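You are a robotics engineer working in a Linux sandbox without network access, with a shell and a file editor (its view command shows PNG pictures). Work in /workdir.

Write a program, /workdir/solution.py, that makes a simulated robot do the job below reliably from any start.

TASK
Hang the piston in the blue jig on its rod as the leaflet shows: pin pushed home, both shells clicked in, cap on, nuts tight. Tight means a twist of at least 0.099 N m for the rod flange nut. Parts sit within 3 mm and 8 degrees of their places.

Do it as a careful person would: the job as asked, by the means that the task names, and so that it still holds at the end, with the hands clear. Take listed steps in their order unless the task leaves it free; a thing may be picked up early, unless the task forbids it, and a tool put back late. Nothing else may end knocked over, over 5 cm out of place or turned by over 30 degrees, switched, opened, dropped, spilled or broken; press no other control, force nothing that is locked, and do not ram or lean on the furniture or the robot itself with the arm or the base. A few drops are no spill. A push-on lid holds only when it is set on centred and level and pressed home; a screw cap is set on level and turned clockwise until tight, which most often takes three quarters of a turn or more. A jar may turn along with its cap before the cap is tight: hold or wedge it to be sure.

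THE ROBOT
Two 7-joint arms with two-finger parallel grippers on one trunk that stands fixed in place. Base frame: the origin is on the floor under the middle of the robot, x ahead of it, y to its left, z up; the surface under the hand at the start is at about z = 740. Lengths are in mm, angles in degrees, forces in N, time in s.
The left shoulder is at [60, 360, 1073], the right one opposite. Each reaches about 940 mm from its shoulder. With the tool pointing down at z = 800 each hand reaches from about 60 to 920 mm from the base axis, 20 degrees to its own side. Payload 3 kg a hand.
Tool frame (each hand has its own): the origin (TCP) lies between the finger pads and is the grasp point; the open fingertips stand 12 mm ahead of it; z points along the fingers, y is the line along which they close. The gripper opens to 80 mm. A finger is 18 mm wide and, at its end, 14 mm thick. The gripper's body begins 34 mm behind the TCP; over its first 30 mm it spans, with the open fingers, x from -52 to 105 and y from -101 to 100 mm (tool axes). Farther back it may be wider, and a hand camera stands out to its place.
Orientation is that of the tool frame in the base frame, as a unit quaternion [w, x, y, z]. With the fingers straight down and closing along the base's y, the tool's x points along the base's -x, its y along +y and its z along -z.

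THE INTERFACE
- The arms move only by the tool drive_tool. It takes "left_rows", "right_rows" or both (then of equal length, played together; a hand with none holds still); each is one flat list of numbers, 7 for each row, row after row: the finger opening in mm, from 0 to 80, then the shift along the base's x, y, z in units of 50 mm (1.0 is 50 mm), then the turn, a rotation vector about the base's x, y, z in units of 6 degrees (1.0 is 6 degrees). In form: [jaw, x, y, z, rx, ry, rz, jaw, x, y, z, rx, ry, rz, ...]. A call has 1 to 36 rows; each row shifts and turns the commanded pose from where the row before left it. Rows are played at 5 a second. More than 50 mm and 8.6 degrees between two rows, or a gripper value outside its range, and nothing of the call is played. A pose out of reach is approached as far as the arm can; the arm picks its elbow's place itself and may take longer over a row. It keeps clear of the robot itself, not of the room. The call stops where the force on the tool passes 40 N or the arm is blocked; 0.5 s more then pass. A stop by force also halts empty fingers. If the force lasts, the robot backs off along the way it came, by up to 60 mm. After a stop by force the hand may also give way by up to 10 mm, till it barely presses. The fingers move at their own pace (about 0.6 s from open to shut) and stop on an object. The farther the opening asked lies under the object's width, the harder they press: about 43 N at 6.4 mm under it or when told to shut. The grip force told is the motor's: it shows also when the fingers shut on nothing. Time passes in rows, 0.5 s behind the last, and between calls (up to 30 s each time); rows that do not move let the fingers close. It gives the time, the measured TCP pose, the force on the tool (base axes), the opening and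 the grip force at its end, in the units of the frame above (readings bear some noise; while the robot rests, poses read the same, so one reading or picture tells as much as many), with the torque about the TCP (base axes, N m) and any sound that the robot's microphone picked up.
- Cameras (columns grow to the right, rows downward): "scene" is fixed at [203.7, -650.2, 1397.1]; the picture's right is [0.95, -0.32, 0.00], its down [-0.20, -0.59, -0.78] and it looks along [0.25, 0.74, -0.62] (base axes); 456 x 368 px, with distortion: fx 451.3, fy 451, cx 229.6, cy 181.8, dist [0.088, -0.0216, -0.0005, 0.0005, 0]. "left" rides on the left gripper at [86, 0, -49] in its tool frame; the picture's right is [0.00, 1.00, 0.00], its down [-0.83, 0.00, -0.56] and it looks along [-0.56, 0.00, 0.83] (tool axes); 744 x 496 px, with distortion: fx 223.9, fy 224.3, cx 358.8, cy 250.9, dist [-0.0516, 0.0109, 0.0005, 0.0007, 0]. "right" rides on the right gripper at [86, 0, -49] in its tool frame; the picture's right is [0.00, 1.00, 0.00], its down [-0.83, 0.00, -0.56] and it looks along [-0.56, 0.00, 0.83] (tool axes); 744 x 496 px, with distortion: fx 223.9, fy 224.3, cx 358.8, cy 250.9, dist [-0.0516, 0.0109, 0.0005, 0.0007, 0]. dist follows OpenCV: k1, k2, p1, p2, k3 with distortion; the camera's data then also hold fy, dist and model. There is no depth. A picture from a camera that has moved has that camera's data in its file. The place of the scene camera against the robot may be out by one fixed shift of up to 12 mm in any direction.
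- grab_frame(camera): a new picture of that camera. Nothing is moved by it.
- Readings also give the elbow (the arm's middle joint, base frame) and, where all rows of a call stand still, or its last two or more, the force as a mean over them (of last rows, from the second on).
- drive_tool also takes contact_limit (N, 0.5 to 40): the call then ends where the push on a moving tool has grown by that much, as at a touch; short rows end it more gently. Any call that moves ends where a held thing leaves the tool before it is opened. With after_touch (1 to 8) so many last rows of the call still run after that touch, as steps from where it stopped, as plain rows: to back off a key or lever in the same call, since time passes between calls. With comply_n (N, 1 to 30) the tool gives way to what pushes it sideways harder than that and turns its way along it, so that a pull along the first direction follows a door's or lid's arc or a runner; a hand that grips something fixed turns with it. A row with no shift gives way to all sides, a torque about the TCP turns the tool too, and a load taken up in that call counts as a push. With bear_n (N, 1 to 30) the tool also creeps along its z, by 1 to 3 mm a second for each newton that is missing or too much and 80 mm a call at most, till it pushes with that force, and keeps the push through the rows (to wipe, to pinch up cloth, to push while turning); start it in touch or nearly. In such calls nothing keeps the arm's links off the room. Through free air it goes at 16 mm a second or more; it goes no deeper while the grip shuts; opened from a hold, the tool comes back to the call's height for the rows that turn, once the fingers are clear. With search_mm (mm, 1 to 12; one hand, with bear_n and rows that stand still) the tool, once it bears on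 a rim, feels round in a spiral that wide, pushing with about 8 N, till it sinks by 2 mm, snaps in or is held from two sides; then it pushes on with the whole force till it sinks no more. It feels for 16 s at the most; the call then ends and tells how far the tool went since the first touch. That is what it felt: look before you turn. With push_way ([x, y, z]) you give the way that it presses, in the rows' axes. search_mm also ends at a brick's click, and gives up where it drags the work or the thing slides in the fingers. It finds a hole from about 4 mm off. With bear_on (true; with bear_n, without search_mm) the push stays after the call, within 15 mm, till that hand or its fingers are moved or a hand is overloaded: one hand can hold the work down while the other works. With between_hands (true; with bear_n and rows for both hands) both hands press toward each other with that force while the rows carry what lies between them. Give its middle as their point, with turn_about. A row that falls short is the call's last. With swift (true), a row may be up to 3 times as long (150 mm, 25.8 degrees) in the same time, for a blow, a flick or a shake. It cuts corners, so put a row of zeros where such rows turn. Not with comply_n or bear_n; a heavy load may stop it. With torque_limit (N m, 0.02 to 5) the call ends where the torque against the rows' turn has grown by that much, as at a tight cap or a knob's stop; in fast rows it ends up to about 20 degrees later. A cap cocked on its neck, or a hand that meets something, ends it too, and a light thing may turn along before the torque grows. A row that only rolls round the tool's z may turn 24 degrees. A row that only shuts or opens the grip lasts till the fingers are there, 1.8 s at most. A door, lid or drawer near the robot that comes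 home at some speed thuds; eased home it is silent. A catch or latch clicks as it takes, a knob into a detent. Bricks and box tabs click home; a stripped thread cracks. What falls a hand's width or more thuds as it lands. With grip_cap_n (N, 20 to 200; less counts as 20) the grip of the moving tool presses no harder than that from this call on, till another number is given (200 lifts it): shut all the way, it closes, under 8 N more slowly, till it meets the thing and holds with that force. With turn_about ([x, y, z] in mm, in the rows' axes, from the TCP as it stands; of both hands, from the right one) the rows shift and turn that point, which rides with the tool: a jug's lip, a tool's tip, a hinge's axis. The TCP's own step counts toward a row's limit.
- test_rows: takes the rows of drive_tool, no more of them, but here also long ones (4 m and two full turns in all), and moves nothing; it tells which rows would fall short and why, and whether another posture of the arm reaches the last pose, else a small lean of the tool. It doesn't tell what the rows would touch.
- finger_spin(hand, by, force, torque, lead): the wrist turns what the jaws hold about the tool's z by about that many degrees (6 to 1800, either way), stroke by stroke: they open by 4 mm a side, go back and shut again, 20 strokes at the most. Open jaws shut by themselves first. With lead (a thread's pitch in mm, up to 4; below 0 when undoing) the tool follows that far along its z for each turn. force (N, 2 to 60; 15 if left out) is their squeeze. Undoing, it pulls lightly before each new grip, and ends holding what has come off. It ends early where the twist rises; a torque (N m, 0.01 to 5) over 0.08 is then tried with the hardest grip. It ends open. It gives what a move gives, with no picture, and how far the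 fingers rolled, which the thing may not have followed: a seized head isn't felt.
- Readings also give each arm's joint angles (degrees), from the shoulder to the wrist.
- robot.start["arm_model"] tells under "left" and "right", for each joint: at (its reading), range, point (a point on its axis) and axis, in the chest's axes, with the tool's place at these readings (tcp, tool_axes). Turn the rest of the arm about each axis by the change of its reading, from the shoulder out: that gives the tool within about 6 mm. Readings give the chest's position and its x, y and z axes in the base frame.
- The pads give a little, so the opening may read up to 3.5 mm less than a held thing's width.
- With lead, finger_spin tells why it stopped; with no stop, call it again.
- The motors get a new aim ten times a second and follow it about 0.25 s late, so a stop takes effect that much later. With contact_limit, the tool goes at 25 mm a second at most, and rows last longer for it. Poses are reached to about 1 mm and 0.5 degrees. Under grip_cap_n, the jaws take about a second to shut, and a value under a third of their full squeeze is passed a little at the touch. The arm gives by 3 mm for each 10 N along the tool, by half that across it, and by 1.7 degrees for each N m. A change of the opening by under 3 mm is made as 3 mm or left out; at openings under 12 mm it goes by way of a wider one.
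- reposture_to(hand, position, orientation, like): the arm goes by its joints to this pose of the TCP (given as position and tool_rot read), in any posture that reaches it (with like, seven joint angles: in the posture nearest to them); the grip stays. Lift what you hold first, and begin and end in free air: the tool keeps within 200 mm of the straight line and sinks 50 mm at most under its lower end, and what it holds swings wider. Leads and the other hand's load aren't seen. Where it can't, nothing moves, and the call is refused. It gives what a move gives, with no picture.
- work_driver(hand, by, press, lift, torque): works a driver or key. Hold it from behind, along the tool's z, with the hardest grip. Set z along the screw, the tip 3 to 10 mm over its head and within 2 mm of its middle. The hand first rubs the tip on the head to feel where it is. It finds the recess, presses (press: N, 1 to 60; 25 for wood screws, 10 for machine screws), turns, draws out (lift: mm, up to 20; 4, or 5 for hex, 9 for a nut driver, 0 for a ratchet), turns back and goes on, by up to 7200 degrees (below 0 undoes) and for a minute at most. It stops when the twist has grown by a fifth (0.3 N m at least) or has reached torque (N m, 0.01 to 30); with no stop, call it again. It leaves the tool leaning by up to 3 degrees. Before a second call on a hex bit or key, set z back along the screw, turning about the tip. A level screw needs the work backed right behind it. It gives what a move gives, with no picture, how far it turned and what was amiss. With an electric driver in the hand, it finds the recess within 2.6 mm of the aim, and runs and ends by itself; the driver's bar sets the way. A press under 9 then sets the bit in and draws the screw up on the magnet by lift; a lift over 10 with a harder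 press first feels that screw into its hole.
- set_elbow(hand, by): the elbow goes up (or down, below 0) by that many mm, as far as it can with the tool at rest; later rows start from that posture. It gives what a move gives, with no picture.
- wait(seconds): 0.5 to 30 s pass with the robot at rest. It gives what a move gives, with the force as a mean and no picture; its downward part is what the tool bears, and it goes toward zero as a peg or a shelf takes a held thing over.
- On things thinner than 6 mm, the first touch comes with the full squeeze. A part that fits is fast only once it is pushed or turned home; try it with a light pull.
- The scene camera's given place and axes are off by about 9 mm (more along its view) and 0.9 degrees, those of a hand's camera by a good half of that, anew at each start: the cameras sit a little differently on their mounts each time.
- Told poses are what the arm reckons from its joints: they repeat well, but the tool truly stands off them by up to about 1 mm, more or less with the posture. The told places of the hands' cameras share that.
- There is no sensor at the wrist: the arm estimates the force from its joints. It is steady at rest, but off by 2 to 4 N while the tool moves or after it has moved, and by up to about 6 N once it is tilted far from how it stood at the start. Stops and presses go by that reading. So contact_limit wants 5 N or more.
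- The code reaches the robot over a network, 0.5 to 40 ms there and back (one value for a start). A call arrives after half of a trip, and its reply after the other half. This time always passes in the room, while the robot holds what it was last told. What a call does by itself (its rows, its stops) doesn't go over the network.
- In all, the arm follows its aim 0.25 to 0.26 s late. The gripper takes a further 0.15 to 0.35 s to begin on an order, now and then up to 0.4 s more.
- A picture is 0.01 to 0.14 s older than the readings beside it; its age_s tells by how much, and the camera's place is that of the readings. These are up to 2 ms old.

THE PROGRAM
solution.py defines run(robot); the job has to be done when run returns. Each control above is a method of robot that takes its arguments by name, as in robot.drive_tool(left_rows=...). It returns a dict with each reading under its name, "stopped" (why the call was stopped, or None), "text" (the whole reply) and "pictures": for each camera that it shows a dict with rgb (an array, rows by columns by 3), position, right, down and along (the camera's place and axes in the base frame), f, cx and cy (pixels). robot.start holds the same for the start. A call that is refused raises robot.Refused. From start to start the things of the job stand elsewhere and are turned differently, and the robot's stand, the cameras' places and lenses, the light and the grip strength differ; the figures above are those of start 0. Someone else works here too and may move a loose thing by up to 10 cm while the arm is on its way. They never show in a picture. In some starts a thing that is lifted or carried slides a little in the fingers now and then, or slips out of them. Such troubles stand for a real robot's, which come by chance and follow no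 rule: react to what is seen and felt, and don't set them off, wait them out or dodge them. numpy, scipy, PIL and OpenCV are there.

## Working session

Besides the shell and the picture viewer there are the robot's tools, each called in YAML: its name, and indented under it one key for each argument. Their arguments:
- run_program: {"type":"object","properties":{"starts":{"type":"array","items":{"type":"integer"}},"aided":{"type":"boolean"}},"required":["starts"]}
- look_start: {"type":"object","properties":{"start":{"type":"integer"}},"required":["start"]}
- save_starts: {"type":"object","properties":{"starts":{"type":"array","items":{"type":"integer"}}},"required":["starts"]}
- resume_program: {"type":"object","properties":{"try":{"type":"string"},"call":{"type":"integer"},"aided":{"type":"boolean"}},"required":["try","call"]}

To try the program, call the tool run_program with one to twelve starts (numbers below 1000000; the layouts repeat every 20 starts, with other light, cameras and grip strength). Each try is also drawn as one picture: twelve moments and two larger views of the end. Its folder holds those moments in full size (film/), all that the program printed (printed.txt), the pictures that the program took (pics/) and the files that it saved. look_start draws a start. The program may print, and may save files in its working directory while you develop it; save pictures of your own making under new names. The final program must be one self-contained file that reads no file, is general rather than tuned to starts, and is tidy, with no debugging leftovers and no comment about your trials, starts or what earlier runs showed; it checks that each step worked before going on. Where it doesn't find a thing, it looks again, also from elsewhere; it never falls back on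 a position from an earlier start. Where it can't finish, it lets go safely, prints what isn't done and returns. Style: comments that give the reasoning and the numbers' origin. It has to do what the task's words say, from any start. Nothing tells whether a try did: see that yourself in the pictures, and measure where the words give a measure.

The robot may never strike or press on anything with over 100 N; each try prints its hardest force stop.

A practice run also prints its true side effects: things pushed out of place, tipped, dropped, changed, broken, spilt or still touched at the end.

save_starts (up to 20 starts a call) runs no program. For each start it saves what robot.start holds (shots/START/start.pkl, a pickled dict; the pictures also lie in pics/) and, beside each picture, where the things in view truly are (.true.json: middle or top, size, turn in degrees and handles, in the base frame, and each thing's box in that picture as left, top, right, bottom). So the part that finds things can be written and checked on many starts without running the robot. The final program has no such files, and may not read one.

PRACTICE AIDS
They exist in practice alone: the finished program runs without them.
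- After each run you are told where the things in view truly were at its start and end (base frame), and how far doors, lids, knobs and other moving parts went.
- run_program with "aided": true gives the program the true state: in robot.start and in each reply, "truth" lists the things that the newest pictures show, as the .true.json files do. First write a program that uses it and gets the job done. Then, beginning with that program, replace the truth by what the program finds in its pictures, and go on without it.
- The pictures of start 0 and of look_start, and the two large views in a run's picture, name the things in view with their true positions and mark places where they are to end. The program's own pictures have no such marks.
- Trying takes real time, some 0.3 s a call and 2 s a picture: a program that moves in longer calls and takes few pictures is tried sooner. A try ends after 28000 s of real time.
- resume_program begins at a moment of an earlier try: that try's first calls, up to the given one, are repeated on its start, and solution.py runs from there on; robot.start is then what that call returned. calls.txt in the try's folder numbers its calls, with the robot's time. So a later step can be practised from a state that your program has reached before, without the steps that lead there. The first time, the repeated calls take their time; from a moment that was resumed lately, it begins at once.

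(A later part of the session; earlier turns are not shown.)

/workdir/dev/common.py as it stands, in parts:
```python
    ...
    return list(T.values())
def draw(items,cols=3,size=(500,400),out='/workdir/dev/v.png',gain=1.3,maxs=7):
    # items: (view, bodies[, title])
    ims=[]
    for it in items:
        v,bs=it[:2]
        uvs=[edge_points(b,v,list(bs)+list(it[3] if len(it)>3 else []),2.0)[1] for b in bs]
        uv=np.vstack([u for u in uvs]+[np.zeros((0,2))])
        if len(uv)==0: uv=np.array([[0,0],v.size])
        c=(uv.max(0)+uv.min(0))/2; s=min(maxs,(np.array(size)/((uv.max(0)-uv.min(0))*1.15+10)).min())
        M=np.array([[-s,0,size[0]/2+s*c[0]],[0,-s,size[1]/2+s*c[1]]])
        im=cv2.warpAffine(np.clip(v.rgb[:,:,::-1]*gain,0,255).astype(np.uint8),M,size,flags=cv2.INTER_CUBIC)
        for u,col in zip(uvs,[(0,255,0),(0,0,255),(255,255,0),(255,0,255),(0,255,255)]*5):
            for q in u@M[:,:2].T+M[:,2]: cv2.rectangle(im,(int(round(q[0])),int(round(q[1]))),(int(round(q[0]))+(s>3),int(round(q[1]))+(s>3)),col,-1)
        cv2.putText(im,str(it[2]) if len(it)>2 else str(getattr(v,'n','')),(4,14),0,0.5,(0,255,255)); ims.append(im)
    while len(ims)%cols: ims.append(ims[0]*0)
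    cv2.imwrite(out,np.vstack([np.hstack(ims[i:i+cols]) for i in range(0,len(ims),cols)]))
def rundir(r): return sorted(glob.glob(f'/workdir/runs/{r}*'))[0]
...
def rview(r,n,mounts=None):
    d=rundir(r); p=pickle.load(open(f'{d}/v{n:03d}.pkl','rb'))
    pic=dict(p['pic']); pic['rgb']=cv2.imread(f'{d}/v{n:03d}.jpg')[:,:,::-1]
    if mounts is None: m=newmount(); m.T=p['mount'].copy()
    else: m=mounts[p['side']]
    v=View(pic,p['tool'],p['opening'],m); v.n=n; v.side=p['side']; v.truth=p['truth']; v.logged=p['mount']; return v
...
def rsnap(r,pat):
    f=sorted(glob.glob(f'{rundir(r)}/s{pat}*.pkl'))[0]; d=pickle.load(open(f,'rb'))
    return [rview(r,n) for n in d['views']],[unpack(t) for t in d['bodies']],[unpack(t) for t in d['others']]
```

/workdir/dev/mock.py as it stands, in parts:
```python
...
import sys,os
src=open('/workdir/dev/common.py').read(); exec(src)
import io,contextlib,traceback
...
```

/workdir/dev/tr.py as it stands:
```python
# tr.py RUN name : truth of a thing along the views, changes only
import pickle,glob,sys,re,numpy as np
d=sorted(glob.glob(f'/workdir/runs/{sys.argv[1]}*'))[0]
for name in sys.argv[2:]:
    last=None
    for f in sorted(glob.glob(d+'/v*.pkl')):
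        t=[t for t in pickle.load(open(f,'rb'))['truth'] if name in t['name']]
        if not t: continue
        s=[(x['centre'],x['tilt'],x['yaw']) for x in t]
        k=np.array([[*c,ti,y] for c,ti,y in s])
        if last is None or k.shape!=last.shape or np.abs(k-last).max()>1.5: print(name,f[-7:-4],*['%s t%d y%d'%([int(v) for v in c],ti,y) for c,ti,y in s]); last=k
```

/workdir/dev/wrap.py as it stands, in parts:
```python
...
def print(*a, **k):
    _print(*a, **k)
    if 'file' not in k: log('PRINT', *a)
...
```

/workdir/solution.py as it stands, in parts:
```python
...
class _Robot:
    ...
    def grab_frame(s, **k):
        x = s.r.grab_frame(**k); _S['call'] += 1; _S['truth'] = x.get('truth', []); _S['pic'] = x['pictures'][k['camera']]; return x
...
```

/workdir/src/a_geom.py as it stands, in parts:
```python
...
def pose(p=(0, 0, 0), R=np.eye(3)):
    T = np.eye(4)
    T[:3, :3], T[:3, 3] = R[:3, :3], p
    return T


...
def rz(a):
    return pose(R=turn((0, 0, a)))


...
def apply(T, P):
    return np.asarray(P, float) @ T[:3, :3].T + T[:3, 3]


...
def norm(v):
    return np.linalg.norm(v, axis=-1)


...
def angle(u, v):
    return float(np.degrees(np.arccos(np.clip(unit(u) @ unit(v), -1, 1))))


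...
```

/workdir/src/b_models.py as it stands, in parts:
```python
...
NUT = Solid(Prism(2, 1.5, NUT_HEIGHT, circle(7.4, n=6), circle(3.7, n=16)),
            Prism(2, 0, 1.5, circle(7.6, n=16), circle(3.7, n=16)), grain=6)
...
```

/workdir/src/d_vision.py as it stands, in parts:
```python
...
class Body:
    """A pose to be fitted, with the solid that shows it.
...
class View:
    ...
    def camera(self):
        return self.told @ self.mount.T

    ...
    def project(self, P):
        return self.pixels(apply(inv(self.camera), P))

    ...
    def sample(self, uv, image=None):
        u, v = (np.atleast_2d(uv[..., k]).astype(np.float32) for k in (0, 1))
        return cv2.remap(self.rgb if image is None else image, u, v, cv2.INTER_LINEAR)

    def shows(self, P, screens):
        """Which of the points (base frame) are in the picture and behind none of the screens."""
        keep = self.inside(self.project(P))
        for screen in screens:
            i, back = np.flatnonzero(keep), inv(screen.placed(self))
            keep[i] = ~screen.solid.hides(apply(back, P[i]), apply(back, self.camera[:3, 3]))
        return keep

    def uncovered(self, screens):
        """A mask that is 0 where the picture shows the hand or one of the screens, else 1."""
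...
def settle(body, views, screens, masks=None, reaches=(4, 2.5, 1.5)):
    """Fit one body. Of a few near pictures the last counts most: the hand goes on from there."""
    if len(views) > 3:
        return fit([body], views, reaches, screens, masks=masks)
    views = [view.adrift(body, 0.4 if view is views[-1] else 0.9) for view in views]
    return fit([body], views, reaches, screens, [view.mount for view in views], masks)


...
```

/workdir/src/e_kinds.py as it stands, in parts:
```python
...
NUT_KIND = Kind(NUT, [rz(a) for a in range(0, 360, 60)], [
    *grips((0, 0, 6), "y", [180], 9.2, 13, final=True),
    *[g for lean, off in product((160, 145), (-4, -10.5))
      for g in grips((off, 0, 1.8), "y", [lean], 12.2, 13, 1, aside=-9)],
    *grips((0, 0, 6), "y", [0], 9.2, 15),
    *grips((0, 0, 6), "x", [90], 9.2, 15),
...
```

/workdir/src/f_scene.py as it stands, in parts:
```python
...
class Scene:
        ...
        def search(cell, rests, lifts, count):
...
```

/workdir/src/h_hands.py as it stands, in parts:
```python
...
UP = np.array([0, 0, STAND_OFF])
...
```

run_program:
  starts: [21,22,25,26,27,28]
  aided: true

```text
start 21: the program ran to its end; ended at 923 s after 415 calls; force stops 0; side effects: none; picture: runs/028_start21/film.png
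truly, at the start (base frame, mm): short connecting rod middle [677.0, 221.0, 751.0], turned -164.0 degrees; short wrist pin middle [656.0, -84.0, 757.0], turned -95.0 degrees; rod cap middle [517.0, -42.0, 754.0], turned -2.0 degrees; copper bearing shell middle [526.0, -141.0, 749.0], turned 108.0 degrees; silver bearing shell middle [473.0, -197.0, 749.0], turned 134.0 degrees; rod flange nut middle [453.0, 111.0, 746.0], turned -67.0 degrees; rod flange nut middle [785.0, -118.0, 746.0], turned -13.0 degrees; shell board middle [652.0, -124.0, 751.0], turned 175.0 degrees; new piston middle [650.0, 50.0, 779.0], turned -180.0 degrees; scrap tray middle [680.0, -380.0, 755.0], turned -90.0 degrees; wear plate middle [500.0, -495.0, 743.0], turned -90.0 degrees
truly, at the end (base frame, mm): short connecting rod middle [650.0, 50.0, 851.0], turned 1.0 degrees; short wrist pin middle [649.0, 50.0, 783.0], turned 90.0 degrees; rod cap middle [650.0, 50.0, 909.0], turned -179.0 degrees; copper bearing shell middle [650.0, 50.0, 884.0], turned 1.0 degrees; silver bearing shell middle [650.0, 50.0, 906.0], turned -179.0 degrees; rod flange nut middle [651.0, 20.0, 929.0], turned -136.0 degrees; rod flange nut middle [650.0, 80.0, 929.0], turned 42.0 degrees; hex key middle [500.0, -785.0, 788.0], turned -90.0 degrees; pump cover middle [500.0, -645.0, 755.0], turned -90.0 degrees; key block middle [500.0, -785.0, 760.0], turned -90.0 degrees; wear plate middle [500.0, -495.0, 743.0], turned -90.0 degrees; cover screw middle [612.0, -710.0, 766.0], turned -90.0 degrees; gear block middle [640.0, -745.0, 755.0], turned -90.0 degrees; new gear middle [665.0, -717.0, 783.0], turned -90.0 degrees; new gear middle [665.0, -773.0, 783.0], turned -90.0 degrees
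Done: pin home, both shells clicked in, cap on, both nuts tight.
calls 415 views 70 time 923 cpu 159

start 22: the program ran to its end; ended at 1116 s after 535 calls; force stops 1, the hardest at 40 N; side effects: none; picture: runs/028_start22/film.png
truly, at the start (base frame, mm): short connecting rod middle [380.0, 157.0, 751.0], turned -94.0 degrees; short wrist pin middle [414.0, -87.0, 757.0], turned -83.0 degrees; rod cap middle [523.0, 169.0, 754.0], turned -108.0 degrees; copper bearing shell middle [302.0, 68.0, 749.0], turned -92.0 degrees; silver bearing shell middle [559.0, -94.0, 749.0], turned -49.0 degrees; rod flange nut middle [319.0, -184.0, 746.0], turned 50.0 degrees; rod flange nut middle [336.0, -144.0, 746.0], turned -173.0 degrees; new piston middle [450.0, 50.0, 779.0], turned -180.0 degrees; shell board middle [419.0, -127.0, 751.0], turned -173.0 degrees; leaflet middle [704.0, 46.0, 873.0], turned -89.0 degrees; scrap tray middle [480.0, -380.0, 755.0], turned -90.0 degrees
truly, at the end (base frame, mm): short connecting rod middle [450.0, 50.0, 851.0], turned 1.0 degrees; rod cap middle [450.0, 50.0, 909.0], turned -180.0 degrees; rod flange nut middle [449.0, 80.0, 929.0], turned 141.0 degrees; rod flange nut middle [450.0, 20.0, 929.0], turned -127.0 degrees; hex key middle [300.0, -785.0, 788.0], turned -90.0 degrees; pump cover middle [300.0, -645.0, 755.0], turned -90.0 degrees; cover screw middle [412.0, -710.0, 766.0], turned -90.0 degrees; key block middle [300.0, -785.0, 760.0], turned -90.0 degrees; new gear middle [465.0, -717.0, 783.0], turned -90.0 degrees; cover screw middle [412.0, -780.0, 766.0], turned -90.0 degrees; gear block middle [440.0, -745.0, 755.0], turned -90.0 degrees; new gear middle [465.0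, -773.0, 783.0], turned -90.0 degrees; wear plate middle [300.0, -495.0, 743.0], turned -90.0 degrees; rusty gear middle [551.0, -710.0, 757.0], turned -90.0 degrees; rusty gear middle [551.0, -780.0, 757.0], turned -90.0 degrees; scrap tray middle [480.0, -380.0, 755.0], turned -90.0 degrees
Setback: there is no clear way for the left arm
Setback: there is no clear way for the left arm
Setback: there is no clear way for the left arm
Done: pin home, both shells clicked in, cap on, both nuts tight.
calls 535 views 86 time 1116 cpu 217

start 25: the program ran to its end; ended at 1144 s after 585 calls; force stops 0; side effects: none; picture: runs/028_start25/film.png
truly, at the start (base frame, mm): short connecting rod middle [481.0, 183.0, 751.0], turned -163.0 degrees; short wrist pin middle [513.0, -53.0, 757.0], turned -93.0 degrees; rod cap middle [630.0, 241.0, 754.0], turned -7.0 degrees; copper bearing shell middle [579.0, -267.0, 749.0], turned 9.0 degrees; silver bearing shell middle [355.0, -63.0, 749.0], turned 59.0 degrees; rod flange nut middle [666.0, -12.0, 746.0], turned 4.0 degrees; rod flange nut middle [614.0, 71.0, 746.0], turned 126.0 degrees; shell board middle [510.0, -93.0, 751.0], turned 177.0 degrees; new piston middle [550.0, 50.0, 779.0], turned -180.0 degrees; leaflet middle [847.0, 18.0, 873.0], turned -86.0 degrees; scrap tray middle [580.0, -380.0, 755.0], turned -90.0 degrees
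truly, at the end (base frame, mm): short connecting rod middle [550.0, 50.0, 851.0], turned 0.0 degrees; rod cap middle [550.0, 50.0, 909.0], turned -180.0 degrees; rod flange nut middle [550.0, 20.0, 929.0], turned 107.0 degrees; rod flange nut middle [550.0, 80.0, 929.0], turned -119.0 degrees; hex key middle [400.0, -785.0, 788.0], turned -90.0 degrees; pump cover middle [400.0, -645.0, 755.0], turned -90.0 degrees; key block middle [400.0, -785.0, 760.0], turned -90.0 degrees; cover screw middle [512.0, -710.0, 766.0], turned -90.0 degrees; wear plate middle [400.0, -495.0, 743.0], turned -90.0 degrees; cover screw middle [512.0, -780.0, 766.0], turned -90.0 degrees; new gear middle [565.0, -717.0, 783.0], turned -90.0 degrees; gear block middle [540.0, -745.0, 755.0], turned -90.0 degrees; new gear middle [565.0, -773.0, 783.0], turned -90.0 degrees; rusty gear middle [651.0, -710.0, 757.0], turned -90.0 degrees; rusty gear middle [651.0, -780.0, 757.0], turned -90.0 degrees
Done: pin home, both shells clicked in, cap on, both nuts tight.
calls 585 views 105 time 1144 cpu 210

start 26: the program ran to its end; ended at 1729 s after 1016 calls; force stops 0; side effects: none; picture: runs/028_start26/film.png
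truly, at the start (base frame, mm): short connecting rod middle [567.0, 246.0, 751.0], turned -160.0 degrees; short wrist pin middle [618.0, -73.0, 757.0], turned -71.0 degrees; rod cap middle [474.0, 336.0, 754.0], turned 99.0 degrees; copper bearing shell middle [433.0, -2.0, 749.0], turned 155.0 degrees; silver bearing shell middle [597.0, -155.0, 755.0], turned -143.0 degrees; rod flange nut middle [514.0, 70.0, 746.0], turned 9.0 degrees; rod flange nut middle [392.0, -137.0, 746.0], turned 13.0 degrees; shell board middle [631.0, -111.0, 751.0], turned -161.0 degrees; scrap tray middle [630.0, -330.0, 755.0], turned -90.0 degrees; new piston middle [600.0, 100.0, 779.0], turned -180.0 degrees; leaflet middle [848.0, 166.0, 873.0], turned -80.0 degrees
truly, at the end (base frame, mm): short wrist pin middle [599.0, 100.0, 783.0], turned 88.0 degrees; rod flange nut middle [439.0, -125.0, 746.0], turned 114.0 degrees; hex key middle [450.0, -735.0, 788.0], turned -90.0 degrees; key block middle [450.0, -735.0, 760.0], turned -90.0 degrees; pump cover middle [450.0, -595.0, 755.0], turned -90.0 degrees; cover screw middle [562.0, -660.0, 766.0], turned -90.0 degrees; cover screw middle [562.0, -730.0, 766.0], turned -90.0 degrees; wear plate middle [450.0, -445.0, 743.0], turned -90.0 degrees; gear block middle [590.0, -695.0, 755.0], turned -90.0 degrees; new gear middle [615.0, -667.0, 783.0], turned -90.0 degrees; new gear middle [615.0, -723.0, 783.0], turned -90.0 degrees
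Setback: the cap slipped out of the fingers
Setback: the second nut would not lie as it should
Setback: the second nut would not lie as it should
Setback: the second nut is no longer where it was seen
Setback: the right arm was stopped (stopped in row 5 (right hand): the arm was blocked; the commanded pose is now th)
Setback: the second nut would not lie as it should
Setback: the second nut is no longer where it was seen
Not done: tighten the second nut; turn the piston square again
calls 1016 views 258 time 1729 cpu 485

start 27: the program ran to its end; ended at 1196 s after 607 calls; force stops 0; side effects: none; picture: runs/028_start27/film.png
truly, at the start (base frame, mm): short connecting rod middle [428.0, 124.0, 751.0], turned -173.0 degrees; short wrist pin middle [581.0, -165.0, 757.0], turned -80.0 degrees; rod cap middle [604.0, 34.0, 754.0], turned -76.0 degrees; copper bearing shell middle [517.0, -89.0, 749.0], turned 87.0 degrees; silver bearing shell middle [431.0, -161.0, 749.0], turned -68.0 degrees; rod flange nut middle [301.0, -154.0, 746.0], turned 7.0 degrees; rod flange nut middle [445.0, -118.0, 746.0], turned 153.0 degrees; shell board middle [588.0, -205.0, 751.0], turned -170.0 degrees; scrap tray middle [530.0, -430.0, 755.0], turned -90.0 degrees; new piston middle [500.0, 0.0, 779.0], turned -180.0 degrees; leaflet middle [784.0, -10.0, 873.0], turned -85.0 degrees
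truly, at the end (base frame, mm): short connecting rod middle [500.0, 0.0, 851.0], turned 0.0 degrees; short wrist pin middle [499.0, 0.0, 783.0], turned -89.0 degrees; rod cap middle [500.0, 0.0, 909.0], turned 1.0 degrees; copper bearing shell middle [500.0, 0.0, 884.0], turned 1.0 degrees; silver bearing shell middle [500.0, 0.0, 906.0], turned -1.0 degrees; rod flange nut middle [499.0, 30.0, 929.0], turned 60.0 degrees; rod flange nut middle [500.0, -30.0, 929.0], turned 24.0 degrees; pump cover middle [350.0, -695.0, 755.0], turned -90.0 degrees; hex key middle [350.0, -835.0, 788.0], turned -90.0 degrees; wear plate middle [350.0, -545.0, 743.0], turned -90.0 degrees; cover screw middle [462.0, -760.0, 766.0], turned -90.0 degrees; key block middle [350.0, -835.0, 760.0], turned -90.0 degrees; new gear middle [515.0, -767.0, 783.0], turned -90.0 degrees; cover screw middle [462.0, -830.0, 766.0], turned -90.0 degrees; gear block middle [490.0, -795.0, 755.0], turned -90.0 degrees; new gear middle [515.0, -823.0, 783.0], turned -90.0 degrees
Setback: the rod slipped out of the fingers
Setback: the rod slipped out of the fingers
Setback: the pin slipped out of the fingers
Setback: the cap slipped out of the fingers
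Setback: the cap slipped out of the fingers
Done: pin home, both shells clicked in, cap on, both nuts tight.
calls 607 views 103 time 1196 cpu 206

start 28: the program ran to its end; ended at 811 s after 447 calls; force stops 0; side effects: none; picture: runs/028_start28/film.png
truly, at the start (base frame, mm): short connecting rod middle [618.0, 209.0, 751.0], turned -164.0 degrees; short wrist pin middle [693.0, -170.0, 757.0], turned -94.0 degrees; rod cap middle [553.0, 25.0, 754.0], turned 88.0 degrees; copper bearing shell middle [542.0, -203.0, 749.0], turned 170.0 degrees; silver bearing shell middle [527.0, -39.0, 749.0], turned 115.0 degrees; rod flange nut middle [739.0, 40.0, 746.0], turned 95.0 degrees; rod flange nut middle [499.0, -189.0, 746.0], turned 178.0 degrees; shell board middle [690.0, -210.0, 751.0], turned 176.0 degrees; scrap tray middle [680.0, -430.0, 755.0], turned -90.0 degrees; new piston middle [650.0, 0.0, 779.0], turned -180.0 degrees
truly, at the end (base frame, mm): short connecting rod middle [650.0, 0.0, 851.0], turned -5.0 degrees; short wrist pin middle [650.0, 0.0, 783.0], turned 86.0 degrees; rod cap middle [650.0, 0.0, 909.0], turned 175.0 degrees; copper bearing shell middle [650.0, 0.0, 884.0], turned -4.0 degrees; rod flange nut middle [647.0, -30.0, 929.0], turned 80.0 degrees; rod flange nut middle [499.0, -189.0, 746.0], turned 178.0 degrees; pump cover middle [500.0, -695.0, 755.0], turned -90.0 degrees; hex key middle [500.0, -835.0, 788.0], turned -90.0 degrees; wear plate middle [500.0, -545.0, 743.0], turned -90.0 degrees; key block middle [500.0, -835.0, 760.0], turned -90.0 degrees; cover screw middle [612.0, -760.0, 766.0], turned -90.0 degrees; new gear middle [665.0, -767.0, 783.0], turned -90.0 degrees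; gear block middle [640.0, -795.0, 755.0], turned -90.0 degrees
Setback: the work does not stand in the jig as it did
Setback: the work does not stand in the jig as it did
Setback: the work does not stand in the jig as it did
Setback: the work does not stand in the jig as it did
Setback: the work does not stand in the jig as it did
Setback: the work does not stand in the jig as it did
Not done: turn the piston square again; tighten the second nut; turn the piston square again
calls 447 views 84 time 811 cpu 185
```

```bash
cd /workdir; python3 dev/l.py 028_start28 "=== square_up" "RECOVER" | cut -c1-170; python3 dev/l.py 028_start26 "=== fit_nut" "PRINT" 1 | grep -vE "^ *#" | cut -c1-150 | head -60; python3 dev/tr.py 028_start26 "flange nut" | awk 'NR>1' | tail -22
```

```text
=== square_up
 CHOSE to turn the piston back: left #1 cost 0.8 [650.1,-1.4,925.8] tilt 0 yaw -85
 refit rod sc0.09 moved [-0.4,0.7,0] [0,0,0.4] at [649.7,-0.6,851.2] err [0.3,0.6,-0.2] tilt 0 yaw -5.0
PRINT Setback: the work does not stand in the jig as it did
RECOVER
=== fit_nut
 APPROACH second nut to_go [12.9 23.9 34.9]
  locate second nut half (25,25): [391.1,-136.5,746] up [0,0,-1] sc0.75 err [0.9,-0.5,0] tilt 0 yaw 13.0
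 PICK second nut left grip 18 open 31 cost 33.4 [392.6,-136.8,756.4] tilt 40 yaw -9
 PUT DOWN second nut
  drop cost 24.1 at [434.5,-127,754.3] tool tilt 22 yaw -150 up [0,1,0]
  slid? 0.41 [0.5,0.1,0.3] -19.0
  refit first nut held sc0.26 moved [-0.3,0,-0.2] [0,0,0] at [429.7,-130.6,797.2] err [0.3,0.6,0.8] tilt 62 yaw -100.0
 APPROACH second nut to_go [12.9 23.9 34.9]
  locate second nut half (25,25): [437.8,-126.1,746] up [0,0,-1] sc0.42 err [-3.8,2.1,0] tilt 90 yaw 99.0
 PICK second nut left grip 18 open 31 cost 33.5 [436.4,-126.7,756.4] tilt 40 yaw -156
 PUT DOWN second nut
  drop cost 24.1 at [434.5,-127,754.3] tool tilt 22 yaw -150 up [0,1,0]
  slid? 0.21 [4.5,0,-5.6] -0.0
  refit first nut held sc0.04 moved [-0.7,0,-0.6] [0,-0.1,0] at [429.6,-130.4,796.8] err [-0.6,0.4,2.2] tilt 152 yaw 29.0
 APPROACH second nut to_go [12.9 23.9 34.9]
  locate second nut half (25,25): [434.4,-127.7,746] up [0,0,-1] sc0.85
 PICK second nut left grip 18 open 31 cost 33.5 [433.1,-128.4,756.4] tilt 40 yaw -150
 PUT DOWN second nut
  drop cost 24.1 at [434.5,-127,754.3] tool tilt 22 yaw -150 up [0,1,0]
  slid? 0.60 [1,0.1,1] -19.0
  refit first nut held sc0.55 moved [0,0.1,-0.1] [0,-0.2,0] at [429.7,-130.4,796.7] err [0.3,0.4,0.3] tilt 118 yaw 32.0
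 APPROACH second nut to_go [12.9 23.9 34.9]
  locate second nut half (25,25): [435.7,-125.2,747.7] up [1,-0.02,-0.05] sc0.53 LEAN err [-0.7,0.2,-1.7] tilt 90 yaw 97.0
 DRAG second nut
  locate second nut half (25,25): [435.2,-125.1,747.8] up [1,-0.03,0.04] sc0.44 LEAN err [-0.2,0.1,-1.8] tilt 90 yaw 97.0
 APPROACH second nut to_go [12.9 23.9 34.9]
  LOOK_AROUND
  locate second nut half (25,25): [435.1,-124.6,747.7] up [1,0,-0.05] sc0.43 LEAN err [-0.1,-0.4,-1.7] tilt 90 yaw 104.0
 DRAG second nut
  locate second nut half (25,25): [435.1,-125.2,747.5] up [0.46,-0.89,-0.02] sc0.41 LEAN err [-0.1,0.2,-1.5] tilt 90 yaw 104.0
 APPROACH second nut to_go [12.9 23.9 34.9]
  LOOK_AROUND
  locate second nut half (25,25): [435.3,-124.9,748.1] up [0.49,-0.87,-0.07] sc0.46 LEAN err [-0.3,-0.1,-2.1] tilt 90 yaw 104.0
 DRAG second nut
  locate second nut half (25,25): [434.8,-125.2,747.8] up [0.47,-0.88,0.04] sc0.41 LEAN err [0.2,0.2,-1.8] tilt 90 yaw 104.0
 APPROACH second nut to_go [12.9 23.9 34.9]
  LOOK_AROUND
  locate second nut half (25,25): [435.2,-124.8,748.3] up [0.48,-0.87,-0.09] sc0.41 LEAN err [-0.2,-0.2,-2.3] tilt 90 yaw 104.0
 DRAG second nut
  locate second nut half (25,25): [435.3,-125.4,747.9] up [0.45,-0.89,0.05] sc0.44 LEAN err [-0.3,0.4,-1.9] tilt 90 yaw 104.0
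 APPROACH second nut to_go [12.9 23.9 34.9]
  LOOK_AROUND
  locate second nut half (25,25): [435.1,-124.7,747.8] up [0.49,-0.87,-0.08] sc0.42 LEAN err [-0.1,-0.3,-1.8] tilt 90 yaw 104.0
 DRAG second nut
  locate second nut half (25,25): [435.1,-125.2,747.6] up [0.46,-0.89,0.01] sc0.40 LEAN err [-0.1,0.2,-1.6] tilt 90 yaw 104.0
PRINT Setback: the second nut would not lie as it should
flange nut 065 [601, 70, 962] t0 y-23 [392, -137, 746] t0 y13
flange nut 066 [601, 70, 951] t0 y-63 [392, -137, 746] t0 y13
flange nut 067 [596, 70, 929] t0 y-77 [392, -137, 746] t0 y13
flange nut 070 [600, 69, 929] t0 y-69 [392, -137, 746] t0 y13
flange nut 072 [600, 69, 929] t0 y-69 [430, -130, 798] t62 y-100
flange nut 073 [600, 69, 929] t0 y-69 [434, -124, 746] t90 y99
flange nut 075 [600, 69, 929] t0 y-69 [429, -130, 799] t152 y29
flange nut 078 [600, 69, 929] t0 y-69 [430, -130, 797] t118 y32
flange nut 079 [600, 69, 929] t0 y-69 [435, -125, 746] t90 y97
flange nut 084 [600, 69, 929] t0 y-69 [435, -125, 746] t90 y104
flange nut 211 [600, 69, 929] t0 y-69 [438, -126, 746] t90 y110
flange nut 233 [600, 69, 929] t0 y-69 [439, -125, 746] t90 y108
flange nut 242 [600, 69, 929] t0 y-69 [439, -125, 746] t90 y114
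```

```bash
cd /workdir && cat > dev/crop.py <<'E'
# crop.py RUN name half_mm views...: enlarged crops round a thing's true place (no overlay)
exec(open('/workdir/dev/common.py').read())
r,name,half=sys.argv[1],sys.argv[2],float(sys.argv[3]); ims=[]; S=int(os.environ.get('S',260)); near=eval(os.environ.get('NEAR','None'))
for n in map(int,sys.argv[4:]):
    v=rview(r,n); raw=cv2.imread(f'{rundir(r)}/v{n:03d}.jpg')
    c=[np.array(t['centre']) for t in v.truth if name in t['name']]
    if near is not None: c=[x for x in c if norm(x-near)<70] or [np.array(near,float)]
    if not c: continue
    c=min(c,key=lambda x:norm(x-v.camera[:3,3])); uv=v.project(c[None])[0]; s=S/2/(half*v.focal[0]/norm(c-v.camera[:3,3]))
    M=np.array([[-s,0,S/2+s*uv[0]],[0,-s,S/2+s*uv[1]]]); im=cv2.warpAffine(raw,M,(S,S),flags=cv2.INTER_CUBIC)
    im=np.clip(im*(200/np.percentile(im,95)),0,255).astype(np.uint8); cv2.putText(im,str(n),(4,14),0,0.5,(0,255,255)); ims.append(im)
cols=min(4,len(ims))
while len(ims)%cols: ims.append(ims[0]*0)
cv2.imwrite('/workdir/dev/v.png',np.vstack([np.hstack(ims[i:i+cols]) for i in range(0,len(ims),cols)]))
E
NEAR="(420,-130,760)" python3 dev/crop.py 028_start26 "flange nut" 16 70 71 72 73 74 75 76 77 78 79 80 81
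```

```text
(no output)
```

View /workdir/dev/v.png

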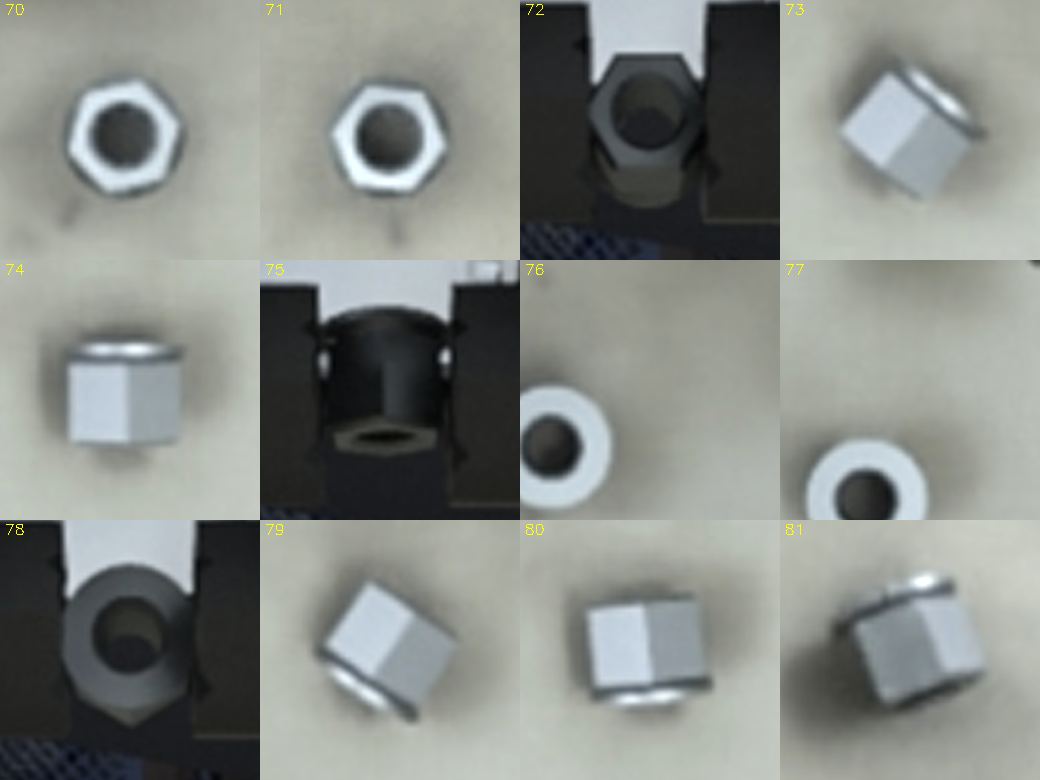

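```bash
cd /workdir && cat > dev/t_nut.py <<'E'
exec(open('/workdir/dev/common.py').read())
import re
def best(vs,others,p,rest):
    masks=[v.uncovered(others) for v in vs]
    span=60 if abs(rest.T[2,2])>.5 else 360
    return max((settle(Body(NUT,pose(p)@rz(a)@rest.T,rest.prior,rz(a),NUT.middle),vs,others,masks) for a in range(0,span,20)),key=lambda b:b.score)
for f in sorted(glob.glob('/workdir/runs/'+sys.argv[1]+'/s*loc_*nut*.pkl')):
    r=f.split('/')[3]; n=os.path.basename(f)[1:-4]
    if len(sys.argv)>2 and not re.search(sys.argv[2],r+n): continue
    vs,bs,others=rsnap(r,n)
    if not bs or bs[0].T[2,3]>800: continue
    p=apply(bs[0].T,NUT.middle); ts=[t for v in vs for t in v.truth if 'nut' in t['name'] and norm(t['centre']-p)<9]
    others=[o for o in others if norm(o.T[:3,3]-p)>12]
    p=np.r_[p[:2],740]
    print(r[:3],r[9:],n[:3],len(vs),'true',ts[-1]['tilt'] if ts else '?','had up %.1f'%bs[0].T[2,2],*['%.2f'%best(vs,others,p,rest).score for rest in NUT_KIND.rests])
E
python3 dev/t_nut.py "028*" "start2[12578]|start260[0-8][0-9]_" | awk '{printf "%s | ", $0; if (NR%2==0) print ""}'
```

```text
028 21 013 10 true 0 had up 1.0 0.40 0.29 0.30 | 028 21 013 10 true 0 had up 1.0 0.41 0.30 0.33 | 
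028 21 058 3 true 0 had up 1.0 0.57 0.22 0.49 | 028 21 065 2 true 0 had up 1.0 0.52 0.34 0.43 | 
028 22 013 10 true 0 had up 1.0 0.34 0.20 0.38 | 028 22 013 10 true 0 had up 1.0 0.37 0.22 0.37 | 
028 22 073 3 true 0 had up 1.0 0.58 0.26 0.49 | 028 22 081 3 true 0 had up 1.0 0.57 0.28 0.50 | 
028 25 013 10 true 0 had up 1.0 0.43 0.28 0.38 | 028 25 013 10 true 0 had up -1.0 0.28 0.19 0.35 | 
028 25 061 2 true 0 had up 1.0 0.51 0.34 0.46 | 028 25 065 3 true 0 had up 1.0 0.54 0.27 0.43 | 
028 25 073 3 true 0 had up -1.0 0.53 0.30 0.58 | 028 25 075 2 true 0 had up -1.0 0.38 0.33 0.49 | 
028 25 078 3 true 0 had up -1.0 0.45 0.30 0.52 | 028 25 081 3 true 0 had up -1.0 0.53 0.29 0.58 | 
028 25 083 2 true 0 had up -1.0 0.40 0.34 0.49 | 028 25 086 3 true 0 had up -1.0 0.42 0.27 0.51 | 
028 25 089 3 true 0 had up -1.0 0.56 0.28 0.58 | 028 25 091 2 true 0 had up -1.0 0.40 0.32 0.46 | 
028 25 094 3 true 0 had up 1.0 0.55 0.38 0.56 | 028 25 096 2 true 0 had up 1.0 0.51 0.26 0.38 | 
028 25 100 3 true 0 had up 1.0 0.52 0.31 0.49 | 028 26 013 10 true 0 had up 1.0 0.39 0.23 0.37 | 
028 26 013 10 true 0 had up -1.0 0.34 0.28 0.38 | 028 26 064 2 true 0 had up 1.0 0.46 0.28 0.41 | 
028 26 071 2 true 0 had up -1.0 0.73 0.30 0.76 | 028 26 074 2 true 90 had up -1.0 0.42 0.35 0.45 | 
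028 26 077 2 true ? had up -1.0 0.69 0.31 0.85 | 028 26 080 2 true 90 had up -0.1 0.25 0.45 0.24 | 
028 26 083 3 true 90 had up 0.0 0.18 0.31 0.15 | 028 26 086 3 true 90 had up -0.0 0.25 0.29 0.21 | 
028 26 089 3 true 90 had up -0.0 0.18 0.29 0.14 | 028 27 013 10 true 0 had up 1.0 0.26 0.24 0.20 | 
028 27 013 10 true 0 had up 1.0 0.21 0.26 0.15 | 028 27 090 2 true 0 had up 1.0 0.44 0.28 0.40 | 
028 27 098 3 true 0 had up 1.0 0.48 0.27 0.47 | 028 28 013 10 true 0 had up 1.0 0.40 0.24 0.31 | 
028 28 013 10 true 0 had up 1.0 0.24 0.19 0.23 | 028 28 060 2 true 0 had up 1.0 0.51 0.23 0.38 | 
028 28 064 3 true 0 had up 1.0 0.57 0.29 0.47 | 
```

```bash
cd /workdir && python3 dev/l.py 028_start25 "=== fit_nut" "=== square" 1 | grep -vE "^ *#.*(spin|finge)" | cut -c1-150 | head -42;  python3 dev/tr.py 028_start25 "flange nut" | tail -12
```

```text
=== fit_nut
 APPROACH second nut to_go [12.9 23.9 34.9]
  LOOK_AROUND
  locate second nut half (25,25): [614.4,70.5,746] up [0,0,-1] sc0.58 err [-0.4,0.5,0] tilt 0 yaw 126.0
 DRAG second nut
  locate second nut half (25,25): [614,70.6,746] up [0,0,-1] sc0.50 err [0,0.4,0] tilt 0 yaw 126.0
  #441 l drive<8> [631.7,114.5,769.6] w 79.8
  #442 l drive<8> [632.7,113.8,766.5] w 79.8 T8
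 LOOK_AROUND
 locate second nut half (150,150): [614,70.8,746] up [0,0,-1] sc0.52 err [0,1.2,0] tilt 0 yaw 126.0
 APPROACH second nut to_go [12.9 23.9 34.9]
  LOOK_AROUND
  locate second nut half (25,25): [614.7,71.2,746] up [0,0,-1] sc0.58 err [-0.7,0.8,0] tilt 0 yaw 126.0
 DRAG second nut
  locate second nut half (25,25): [614.5,70.8,746] up [0,0,-1] sc0.49 err [-0.5,1.2,0] tilt 0 yaw 126.0
  #474 l drive<8> [632.8,114.5,769.7] w 79.8
  #475 l drive<8> [632.8,114.4,766.5] w 79.8 T8
 LOOK_AROUND
 locate second nut half (150,150): [615.1,71.7,746] up [0,0,-1] sc0.52 err [-0.1,1.3,0] tilt 0 yaw 126.0
 APPROACH second nut to_go [12.9 23.9 34.9]
  LOOK_AROUND
  locate second nut half (25,25): [615.9,72,746] up [0,0,-1] sc0.59 err [-0.9,1,0] tilt 0 yaw 126.0
 DRAG second nut
  locate second nut half (25,25): [615.4,72,746] up [0,0,-1] sc0.46 err [-0.4,1,0] tilt 0 yaw 126.0
  #507 l drive<8> [632,115.4,769.6] w 79.8
  #508 l drive<8> [633.4,115.1,766.1] w 79.8 T8
 LOOK_AROUND
 locate second nut half (150,150): [617.1,67,746] up [0,0,1] sc0.56 err [-0.1,1,0] tilt 0 yaw 126.0
 APPROACH second nut to_go [12.9 23.9 34.9]
  locate second nut half (25,25): [616.5,67.7,746] up [0,0,1] sc0.50 err [0.5,0.3,0] tilt 0 yaw 126.0
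 PICK second nut left grip 4 open 29 cost 25.1 [622.7,68.4,756.3] tilt 20 yaw -174
  #529 l drive<8> [621.6,69.2,756.8] w 29.0
  #530 l drive [621.8,69.2,757.1] w 13.9
 PUT DOWN second nut
  drop cost 13.1 at [619.4,219.6,740] tool tilt 20 yaw -140 up [0,0,1]
  slid? 0.47 [-0.3,0,-0.6] 19.0
  refit first nut held sc0.42 moved [-0.1,0,0] [0,0.2,0] at [617.8,219.6,791.7] err [1.2,1.4,-0.7] tilt 0 yaw 160.0
  #535 l drive<8> [623.3,223.7,761.1] w 13.9
  #536 l drive<8> [623.4,223.7,756.9] w 13.9 T8
 APPROACH second nut to_go [12.9 23.9 34.9]
  locate second nut half (25,25): [619.1,220.1,746] up [0,0,1] sc0.52 err [0.9,0.9,0] tilt 0 yaw 160.0
 PICK second nut left grip 0 open 29 cost 11.5 [619.1,220.1,755.2] tilt 0 yaw -140
flange nut 063 [660, -81, 746] t0 y-139 [614, 71, 746] t0 y126
flange nut 066 [549, 20, 961] t0 y157 [614, 71, 746] t0 y126
flange nut 067 [549, 20, 951] t0 y117 [614, 71, 746] t0 y126
flange nut 068 [548, 20, 929] t0 y102 [614, 71, 746] t0 y126
flange nut 071 [550, 20, 929] t0 y107 [614, 71, 746] t0 y126
flange nut 084 [550, 20, 929] t0 y107 [615, 73, 746] t0 y126
flange nut 092 [550, 20, 929] t0 y107 [617, 68, 746] t0 y126
flange nut 097 [550, 20, 929] t0 y107 [619, 221, 791] t0 y160
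flange nut 098 [550, 20, 929] t0 y107 [620, 221, 746] t0 y160
flange nut 101 [550, 20, 929] t0 y107 [549, 79, 961] t0 y-80
flange nut 102 [550, 20, 929] t0 y107 [550, 80, 951] t0 y-120
flange nut 103 [546, 20, 929] t0 y99 [554, 80, 929] t0 y-127
```

```bash
cd /workdir && A=1 python3 dev/l.py 028_start25 "#440 " "#444 "; sed -n '440,444p' runs/028_start25/calls.txt | cut -c1-150; cat > dev/x1.py <<'E'
def run(robot):
    import json
    def nut():
        r=robot.grab_frame(camera='left'); return [(t['centre'],t['tilt']) for t in r['truth'] if 'nut' in t['name'] and t['centre'][2]<800]
    def go(d,n,**k):
        r=robot.drive_tool(left_rows=[80,*[x/50/n for x in d],0,0,0]*n,**k); print(k,r['left_position'],r['left_wrist_force'],(r['stopped'] or '')[:60],nut()); return r
    print(nut())
    go((0,0,-7),7,contact_limit=8)
    go((0,15,0),4,bear_n=5,push_way=[0,0,-1])
    go((0,15,0),4,bear_n=10,push_way=[0,0,-1])
    go((15,0,0),4,bear_n=18,push_way=[0,0,-1])
E
cp dev/x1.py solution.py
```

```text
440 789.9 s grab_frame
441 794.0 s drive_tool
442 796.1 s drive_tool
443 799.0 s drive_tool
444 800.1 s drive_toolTraceback (most recent call last):
  File "/workdir/dev/l.py", line 5, in <module>
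    i=[k for k,l in enumerate(L) if re.search(a,l)][int(sys.argv[4]) if len(sys.argv)>4 else 0]
      ~~~~~~~~~~~~~~~~~~~~~~~~~~~~~~~~~~~~~~~~~~~~~^^^^^^^^^^^^^^^^^^^^^^^^^^^^^^^^^^^^^^^^^^^^
IndexError: list index out of range
```

resume_program:
  try: "028_start25"
  call: 441
  aided: true

```text
start 25: the program ran to its end; ended at 800 s after 9 calls; force stops 0; side effects: pr nut1 is still touched; picture: runs/029_start25/film.png
truly, at the start (base frame, mm): short connecting rod middle [481.0, 183.0, 751.0], turned -163.0 degrees; short wrist pin middle [513.0, -53.0, 757.0], turned -93.0 degrees; rod cap middle [630.0, 241.0, 754.0], turned -7.0 degrees; copper bearing shell middle [579.0, -267.0, 749.0], turned 9.0 degrees; silver bearing shell middle [355.0, -63.0, 749.0], turned 59.0 degrees; rod flange nut middle [666.0, -12.0, 746.0], turned 4.0 degrees; rod flange nut middle [614.0, 71.0, 746.0], turned 126.0 degrees; shell board middle [510.0, -93.0, 751.0], turned 177.0 degrees; new piston middle [550.0, 50.0, 779.0], turned -180.0 degrees; leaflet middle [847.0, 18.0, 873.0], turned -86.0 degrees; scrap tray middle [580.0, -380.0, 755.0], turned -90.0 degrees
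truly, at the end (base frame, mm): short connecting rod middle [550.0, 50.0, 851.0], turned 0.0 degrees; short wrist pin middle [550.0, 50.0, 783.0], turned -91.0 degrees; rod flange nut middle [624.0, 100.0, 748.0], turned 103.0 degrees; new piston middle [550.0, 50.0, 779.0], turned 180.0 degrees; leaflet middle [847.0, 18.0, 873.0], turned -86.0 degrees; hex key middle [400.0, -785.0, 788.0], turned -90.0 degrees; pump cover middle [400.0, -645.0, 755.0], turned -90.0 degrees; key block middle [400.0, -785.0, 760.0], turned -90.0 degrees; shell board middle [510.0, -97.0, 751.0], turned 177.0 degrees; cover screw middle [512.0, -710.0, 766.0], turned -90.0 degrees; wear plate middle [400.0, -495.0, 743.0], turned -90.0 degrees; cover screw middle [512.0, -780.0, 766.0], turned -90.0 degrees; new gear middle [565.0, -717.0, 783.0], turned -90.0 degrees; gear block middle [540.0, -745.0, 755.0], turned -90.0 degrees; new gear middle [565.0, -773.0, 783.0], turned -90.0 degrees; rusty gear middle [651.0, -780.0, 757.0], turned -90.0 degrees
[([614.0, 71.0, 746.0], 0)]
{'contact_limit': 8} [632.7, 113.8, 766.5] [0.2, -1.3, -0.4] stopped in row 7 (left hand): the force on the tool changed  [([614.0, 71.0, 746.0], 0)]
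{'bear_n': 5, 'push_way': [0, 0, -1]} [632.7, 127.3, 765.9] [-0.8, -3.1, 5.1]  [([614.0, 84.0, 746.0], 1)]
{'bear_n': 10, 'push_way': [0, 0, -1]} [633.6, 141.8, 765.9] [0.2, -3.6, 8.5]  [([615.0, 98.0, 746.0], 1)]
{'bear_n': 18, 'push_way': [0, 0, -1]} [651.6, 144.1, 763.1] [4.8, -0.8, 10.2]  [([624.0, 100.0, 748.0], 78)]
```

```bash
cd /workdir && A=1 python3 dev/l.py 028_start25 "#441 " "#444 "
```

```text
  #441 l drive<8> [631.7,114.5,769.6] w 79.8
  #442 l drive<8> [632.7,113.8,766.5] w 79.8 T8
  #443 l drive [654.6,168.9,766.5] w 79.8
  #444 l drive [654.2,169,811.9] w 79.8
```

```bash
cd /workdir && cat > dev/t_hex.py <<'E'
exec(open('/workdir/dev/common.py').read())
import re
def hexness(c,view,screens,lo=5.8,hi=7.7):
    flat=np.stack(np.meshgrid(*[np.arange(-9,9.1,.25)]*2,indexing='ij'),-1)
    P=np.dstack([flat,0*flat[...,0]])+c
    patch=view.sample(view.project(P)).sum(-1)
    gx,gy=np.gradient(patch); g=gx+1j*gy
    ring=(norm(flat)>lo)&(norm(flat)<hi)
    seen=view.shows(P[ring],[view.hand,*screens])
    g=g[ring][seen]; w=np.abs(g)**2
    return (w*np.exp(6j*np.angle(g))).sum()/(w.sum()+1e-9),np.sqrt(w.mean()) if len(w) else 0,seen.mean()
for f in sorted(glob.glob('/workdir/runs/'+sys.argv[1]+'/s*loc_*nut*.pkl')):
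    r=f.split('/')[3]; n=os.path.basename(f)[1:-4]
    if len(sys.argv)>2 and not re.search(sys.argv[2],r+n): continue
    vs,bs,others=rsnap(r,n)
    if not bs or bs[0].T[2,3]>800 or len(vs)>3 or abs(bs[0].T[2,2])<.9: continue
    p=apply(bs[0].T,NUT.middle); ts=[t for v in vs for t in v.truth if 'nut' in t['name'] and norm(t['centre']-p)<9]
    c=p+(0,0,6); out=[]
    for v in vs:
        h,s,seen=hexness(c,v,others); e=v.camera[:3,3]-c
        out.append('d%3.0f a%2.0f s%2.0f v%.1f %.2f'%(norm(e),angle(e,UP),s,seen,abs(h)))
    print(r[:3],r[9:],n[:3],'t%s'%(ts[-1]['tilt'] if ts else '?'),' | '.join(out))
E
python3 dev/t_hex.py "02[68]*" "start2[0123478]|start250[6-8]|start260[0-8][0-9]_"
```

```text
026 20 069 t0 d137 a37 s14 v1.0 0.41 | d128 a40 s20 v1.0 0.45
026 20 075 t0 d137 a38 s30 v1.0 0.63 | d129 a41 s10 v1.0 0.48
026 21 097 t0 d144 a40 s 8 v1.0 0.10 | d137 a43 s 9 v1.0 0.42
026 21 099 t0 d148 a 6 s13 v1.0 0.50 | d137 a 6 s16 v1.0 0.63
026 21 101 t0 d144 a40 s 7 v1.0 0.14 | d137 a43 s 5 v1.0 0.22
026 21 103 t0 d147 a 7 s16 v1.0 0.61 | d137 a 6 s18 v1.0 0.67
026 21 105 t0 d142 a38 s 6 v1.0 0.28 | d134 a42 s10 v1.0 0.40
026 21 107 t0 d147 a 2 s15 v1.0 0.60 | d137 a 2 s19 v1.0 0.66
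026 21 109 t0 d142 a38 s 5 v1.0 0.55 | d135 a41 s10 v1.0 0.38
026 21 111 t0 d147 a 2 s15 v1.0 0.60 | d137 a 2 s19 v1.0 0.65
026 21 113 t0 d142 a39 s 7 v1.0 0.41 | d134 a42 s10 v1.0 0.41
026 21 115 t0 d147 a 2 s22 v1.0 0.64 | d137 a 2 s25 v1.0 0.63
026 21 117 t0 d144 a40 s 7 v1.0 0.17 | d138 a43 s 5 v1.0 0.07
026 21 119 t0 d147 a 2 s17 v1.0 0.61 | d137 a 1 s25 v1.0 0.63
026 21 121 t0 d144 a40 s 8 v1.0 0.12 | d137 a43 s 7 v1.0 0.23
026 21 123 t0 d147 a 4 s10 v1.0 0.53 | d137 a 3 s17 v1.0 0.65
026 21 125 t0 d141 a39 s 6 v1.0 0.44 | d135 a41 s10 v1.0 0.49
026 21 127 t0 d147 a 2 s16 v1.0 0.59 | d136 a 2 s19 v1.0 0.61
026 21 129 t0 d141 a38 s 5 v1.0 0.43 | d134 a41 s11 v1.0 0.51
026 21 134 t0 d145 a40 s 7 v1.0 0.44 | d138 a43 s 7 v1.0 0.29
026 21 136 t0 d147 a 2 s18 v1.0 0.61 | d137 a 2 s20 v1.0 0.66
026 21 138 t0 d142 a39 s 9 v1.0 0.50 | d135 a41 s 7 v1.0 0.44
026 21 140 t0 d147 a 2 s17 v1.0 0.64 | d137 a 2 s20 v1.0 0.64
026 22 085 t? d130 a38 s 2 v1.0 0.13 | d123 a40 s 2 v1.0 0.27
026 22 088 t0 d196 a23 s33 v1.0 0.63 | d225 a28 s23 v1.0 0.36 | d162 a 7 s13 v1.0 0.43
026 22 090 t0 d131 a37 s15 v1.0 0.57 | d123 a40 s28 v1.0 0.52
026 23 049 t0 d145 a58 s16 v1.0 0.37 | d141 a61 s12 v1.0 0.52
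026 23 052 t0 d144 a38 s20 v1.0 0.67 | d138 a42 s10 v1.0 0.61
026 23 054 t0 d144 a38 s15 v1.0 0.51 | d136 a41 s16 v1.0 0.57
026 23 059 t0 d137 a41 s18 v1.0 0.65
026 23 064 t0 d145 a39 s 9 v1.0 0.52 | d138 a42 s23 v1.0 0.71
026 23 066 t0 d146 a38 s15 v1.0 0.48 | d139 a41 s14 v1.0 0.55
026 24 059 t0 d145 a37 s16 v1.0 0.58 | d137 a40 s10 v1.0 0.24
026 24 065 t0 d136 a38 s17 v1.0 0.55 | d129 a41 s 6 v1.0 0.61
028 21 058 t0 d140 a39 s20 v1.0 0.48 | d109 a 2 s12 v1.0 0.44 | d134 a42 s13 v1.0 0.52
028 21 065 t0 d140 a38 s11 v1.0 0.40 | d132 a42 s21 v1.0 0.57
028 22 073 t0 d131 a38 s24 v1.0 0.65 | d104 a 4 s22 v1.0 0.73 | d123 a40 s13 v1.0 0.61
028 22 081 t0 d131 a38 s18 v1.0 0.50 | d105 a 4 s24 v1.0 0.74 | d124 a40 s18 v1.0 0.49
028 25 061 t0 d138 a19 s13 v1.0 0.59 | d128 a20 s13 v1.0 0.50
028 25 065 t0 d134 a39 s22 v1.0 0.69 | d107 a13 s12 v1.0 0.52 | d127 a42 s10 v1.0 0.42
028 25 073 t0 d243 a10 s16 v1.0 0.51 | d242 a 9 s16 v1.0 0.55 | d241 a10 s15 v1.0 0.54
028 25 075 t0 d157 a20 s16 v1.0 0.68 | d149 a21 s15 v1.0 0.70
028 25 078 t0 d193 a18 s19 v1.0 0.60 | d186 a 9 s17 v1.0 0.66 | d221 a43 s 9 v1.0 0.31
028 25 081 t0 d243 a10 s16 v1.0 0.53 | d242 a 9 s16 v1.0 0.54 | d242 a10 s15 v1.0 0.54
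028 25 083 t0 d158 a20 s15 v1.0 0.59 | d148 a21 s14 v1.0 0.73
028 25 086 t0 d192 a18 s19 v1.0 0.60 | d186 a 9 s19 v1.0 0.57 | d220 a43 s 9 v1.0 0.52
028 25 089 t0 d242 a10 s14 v1.0 0.55 | d242 a 9 s16 v1.0 0.51 | d243 a 9 s13 v1.0 0.58
028 26 064 t0 d138 a37 s 9 v1.0 0.65 | d130 a40 s 7 v1.0 0.46
028 26 071 t0 d142 a 0 s25 v1.0 0.65 | d131 a 1 s25 v1.0 0.66
028 26 074 t90 d143 a 3 s10 v1.0 0.19 | d134 a 4 s11 v1.0 0.29
028 26 077 t? d144 a 2 s14 v1.0 0.03 | d134 a 2 s13 v1.0 0.06
028 27 090 t0 d147 a39 s12 v1.0 0.48 | d140 a42 s10 v1.0 0.50
028 27 098 t0 d149 a40 s16 v1.0 0.62 | d115 a 5 s14 v1.0 0.67 | d142 a43 s 8 v1.0 0.53
028 28 060 t0 d143 a57 s10 v1.0 0.46 | d138 a61 s20 v1.0 0.41
028 28 064 t0 d140 a38 s10 v1.0 0.45 | d115 a13 s11 v1.0 0.49 | d133 a41 s22 v1.0 0.72
```

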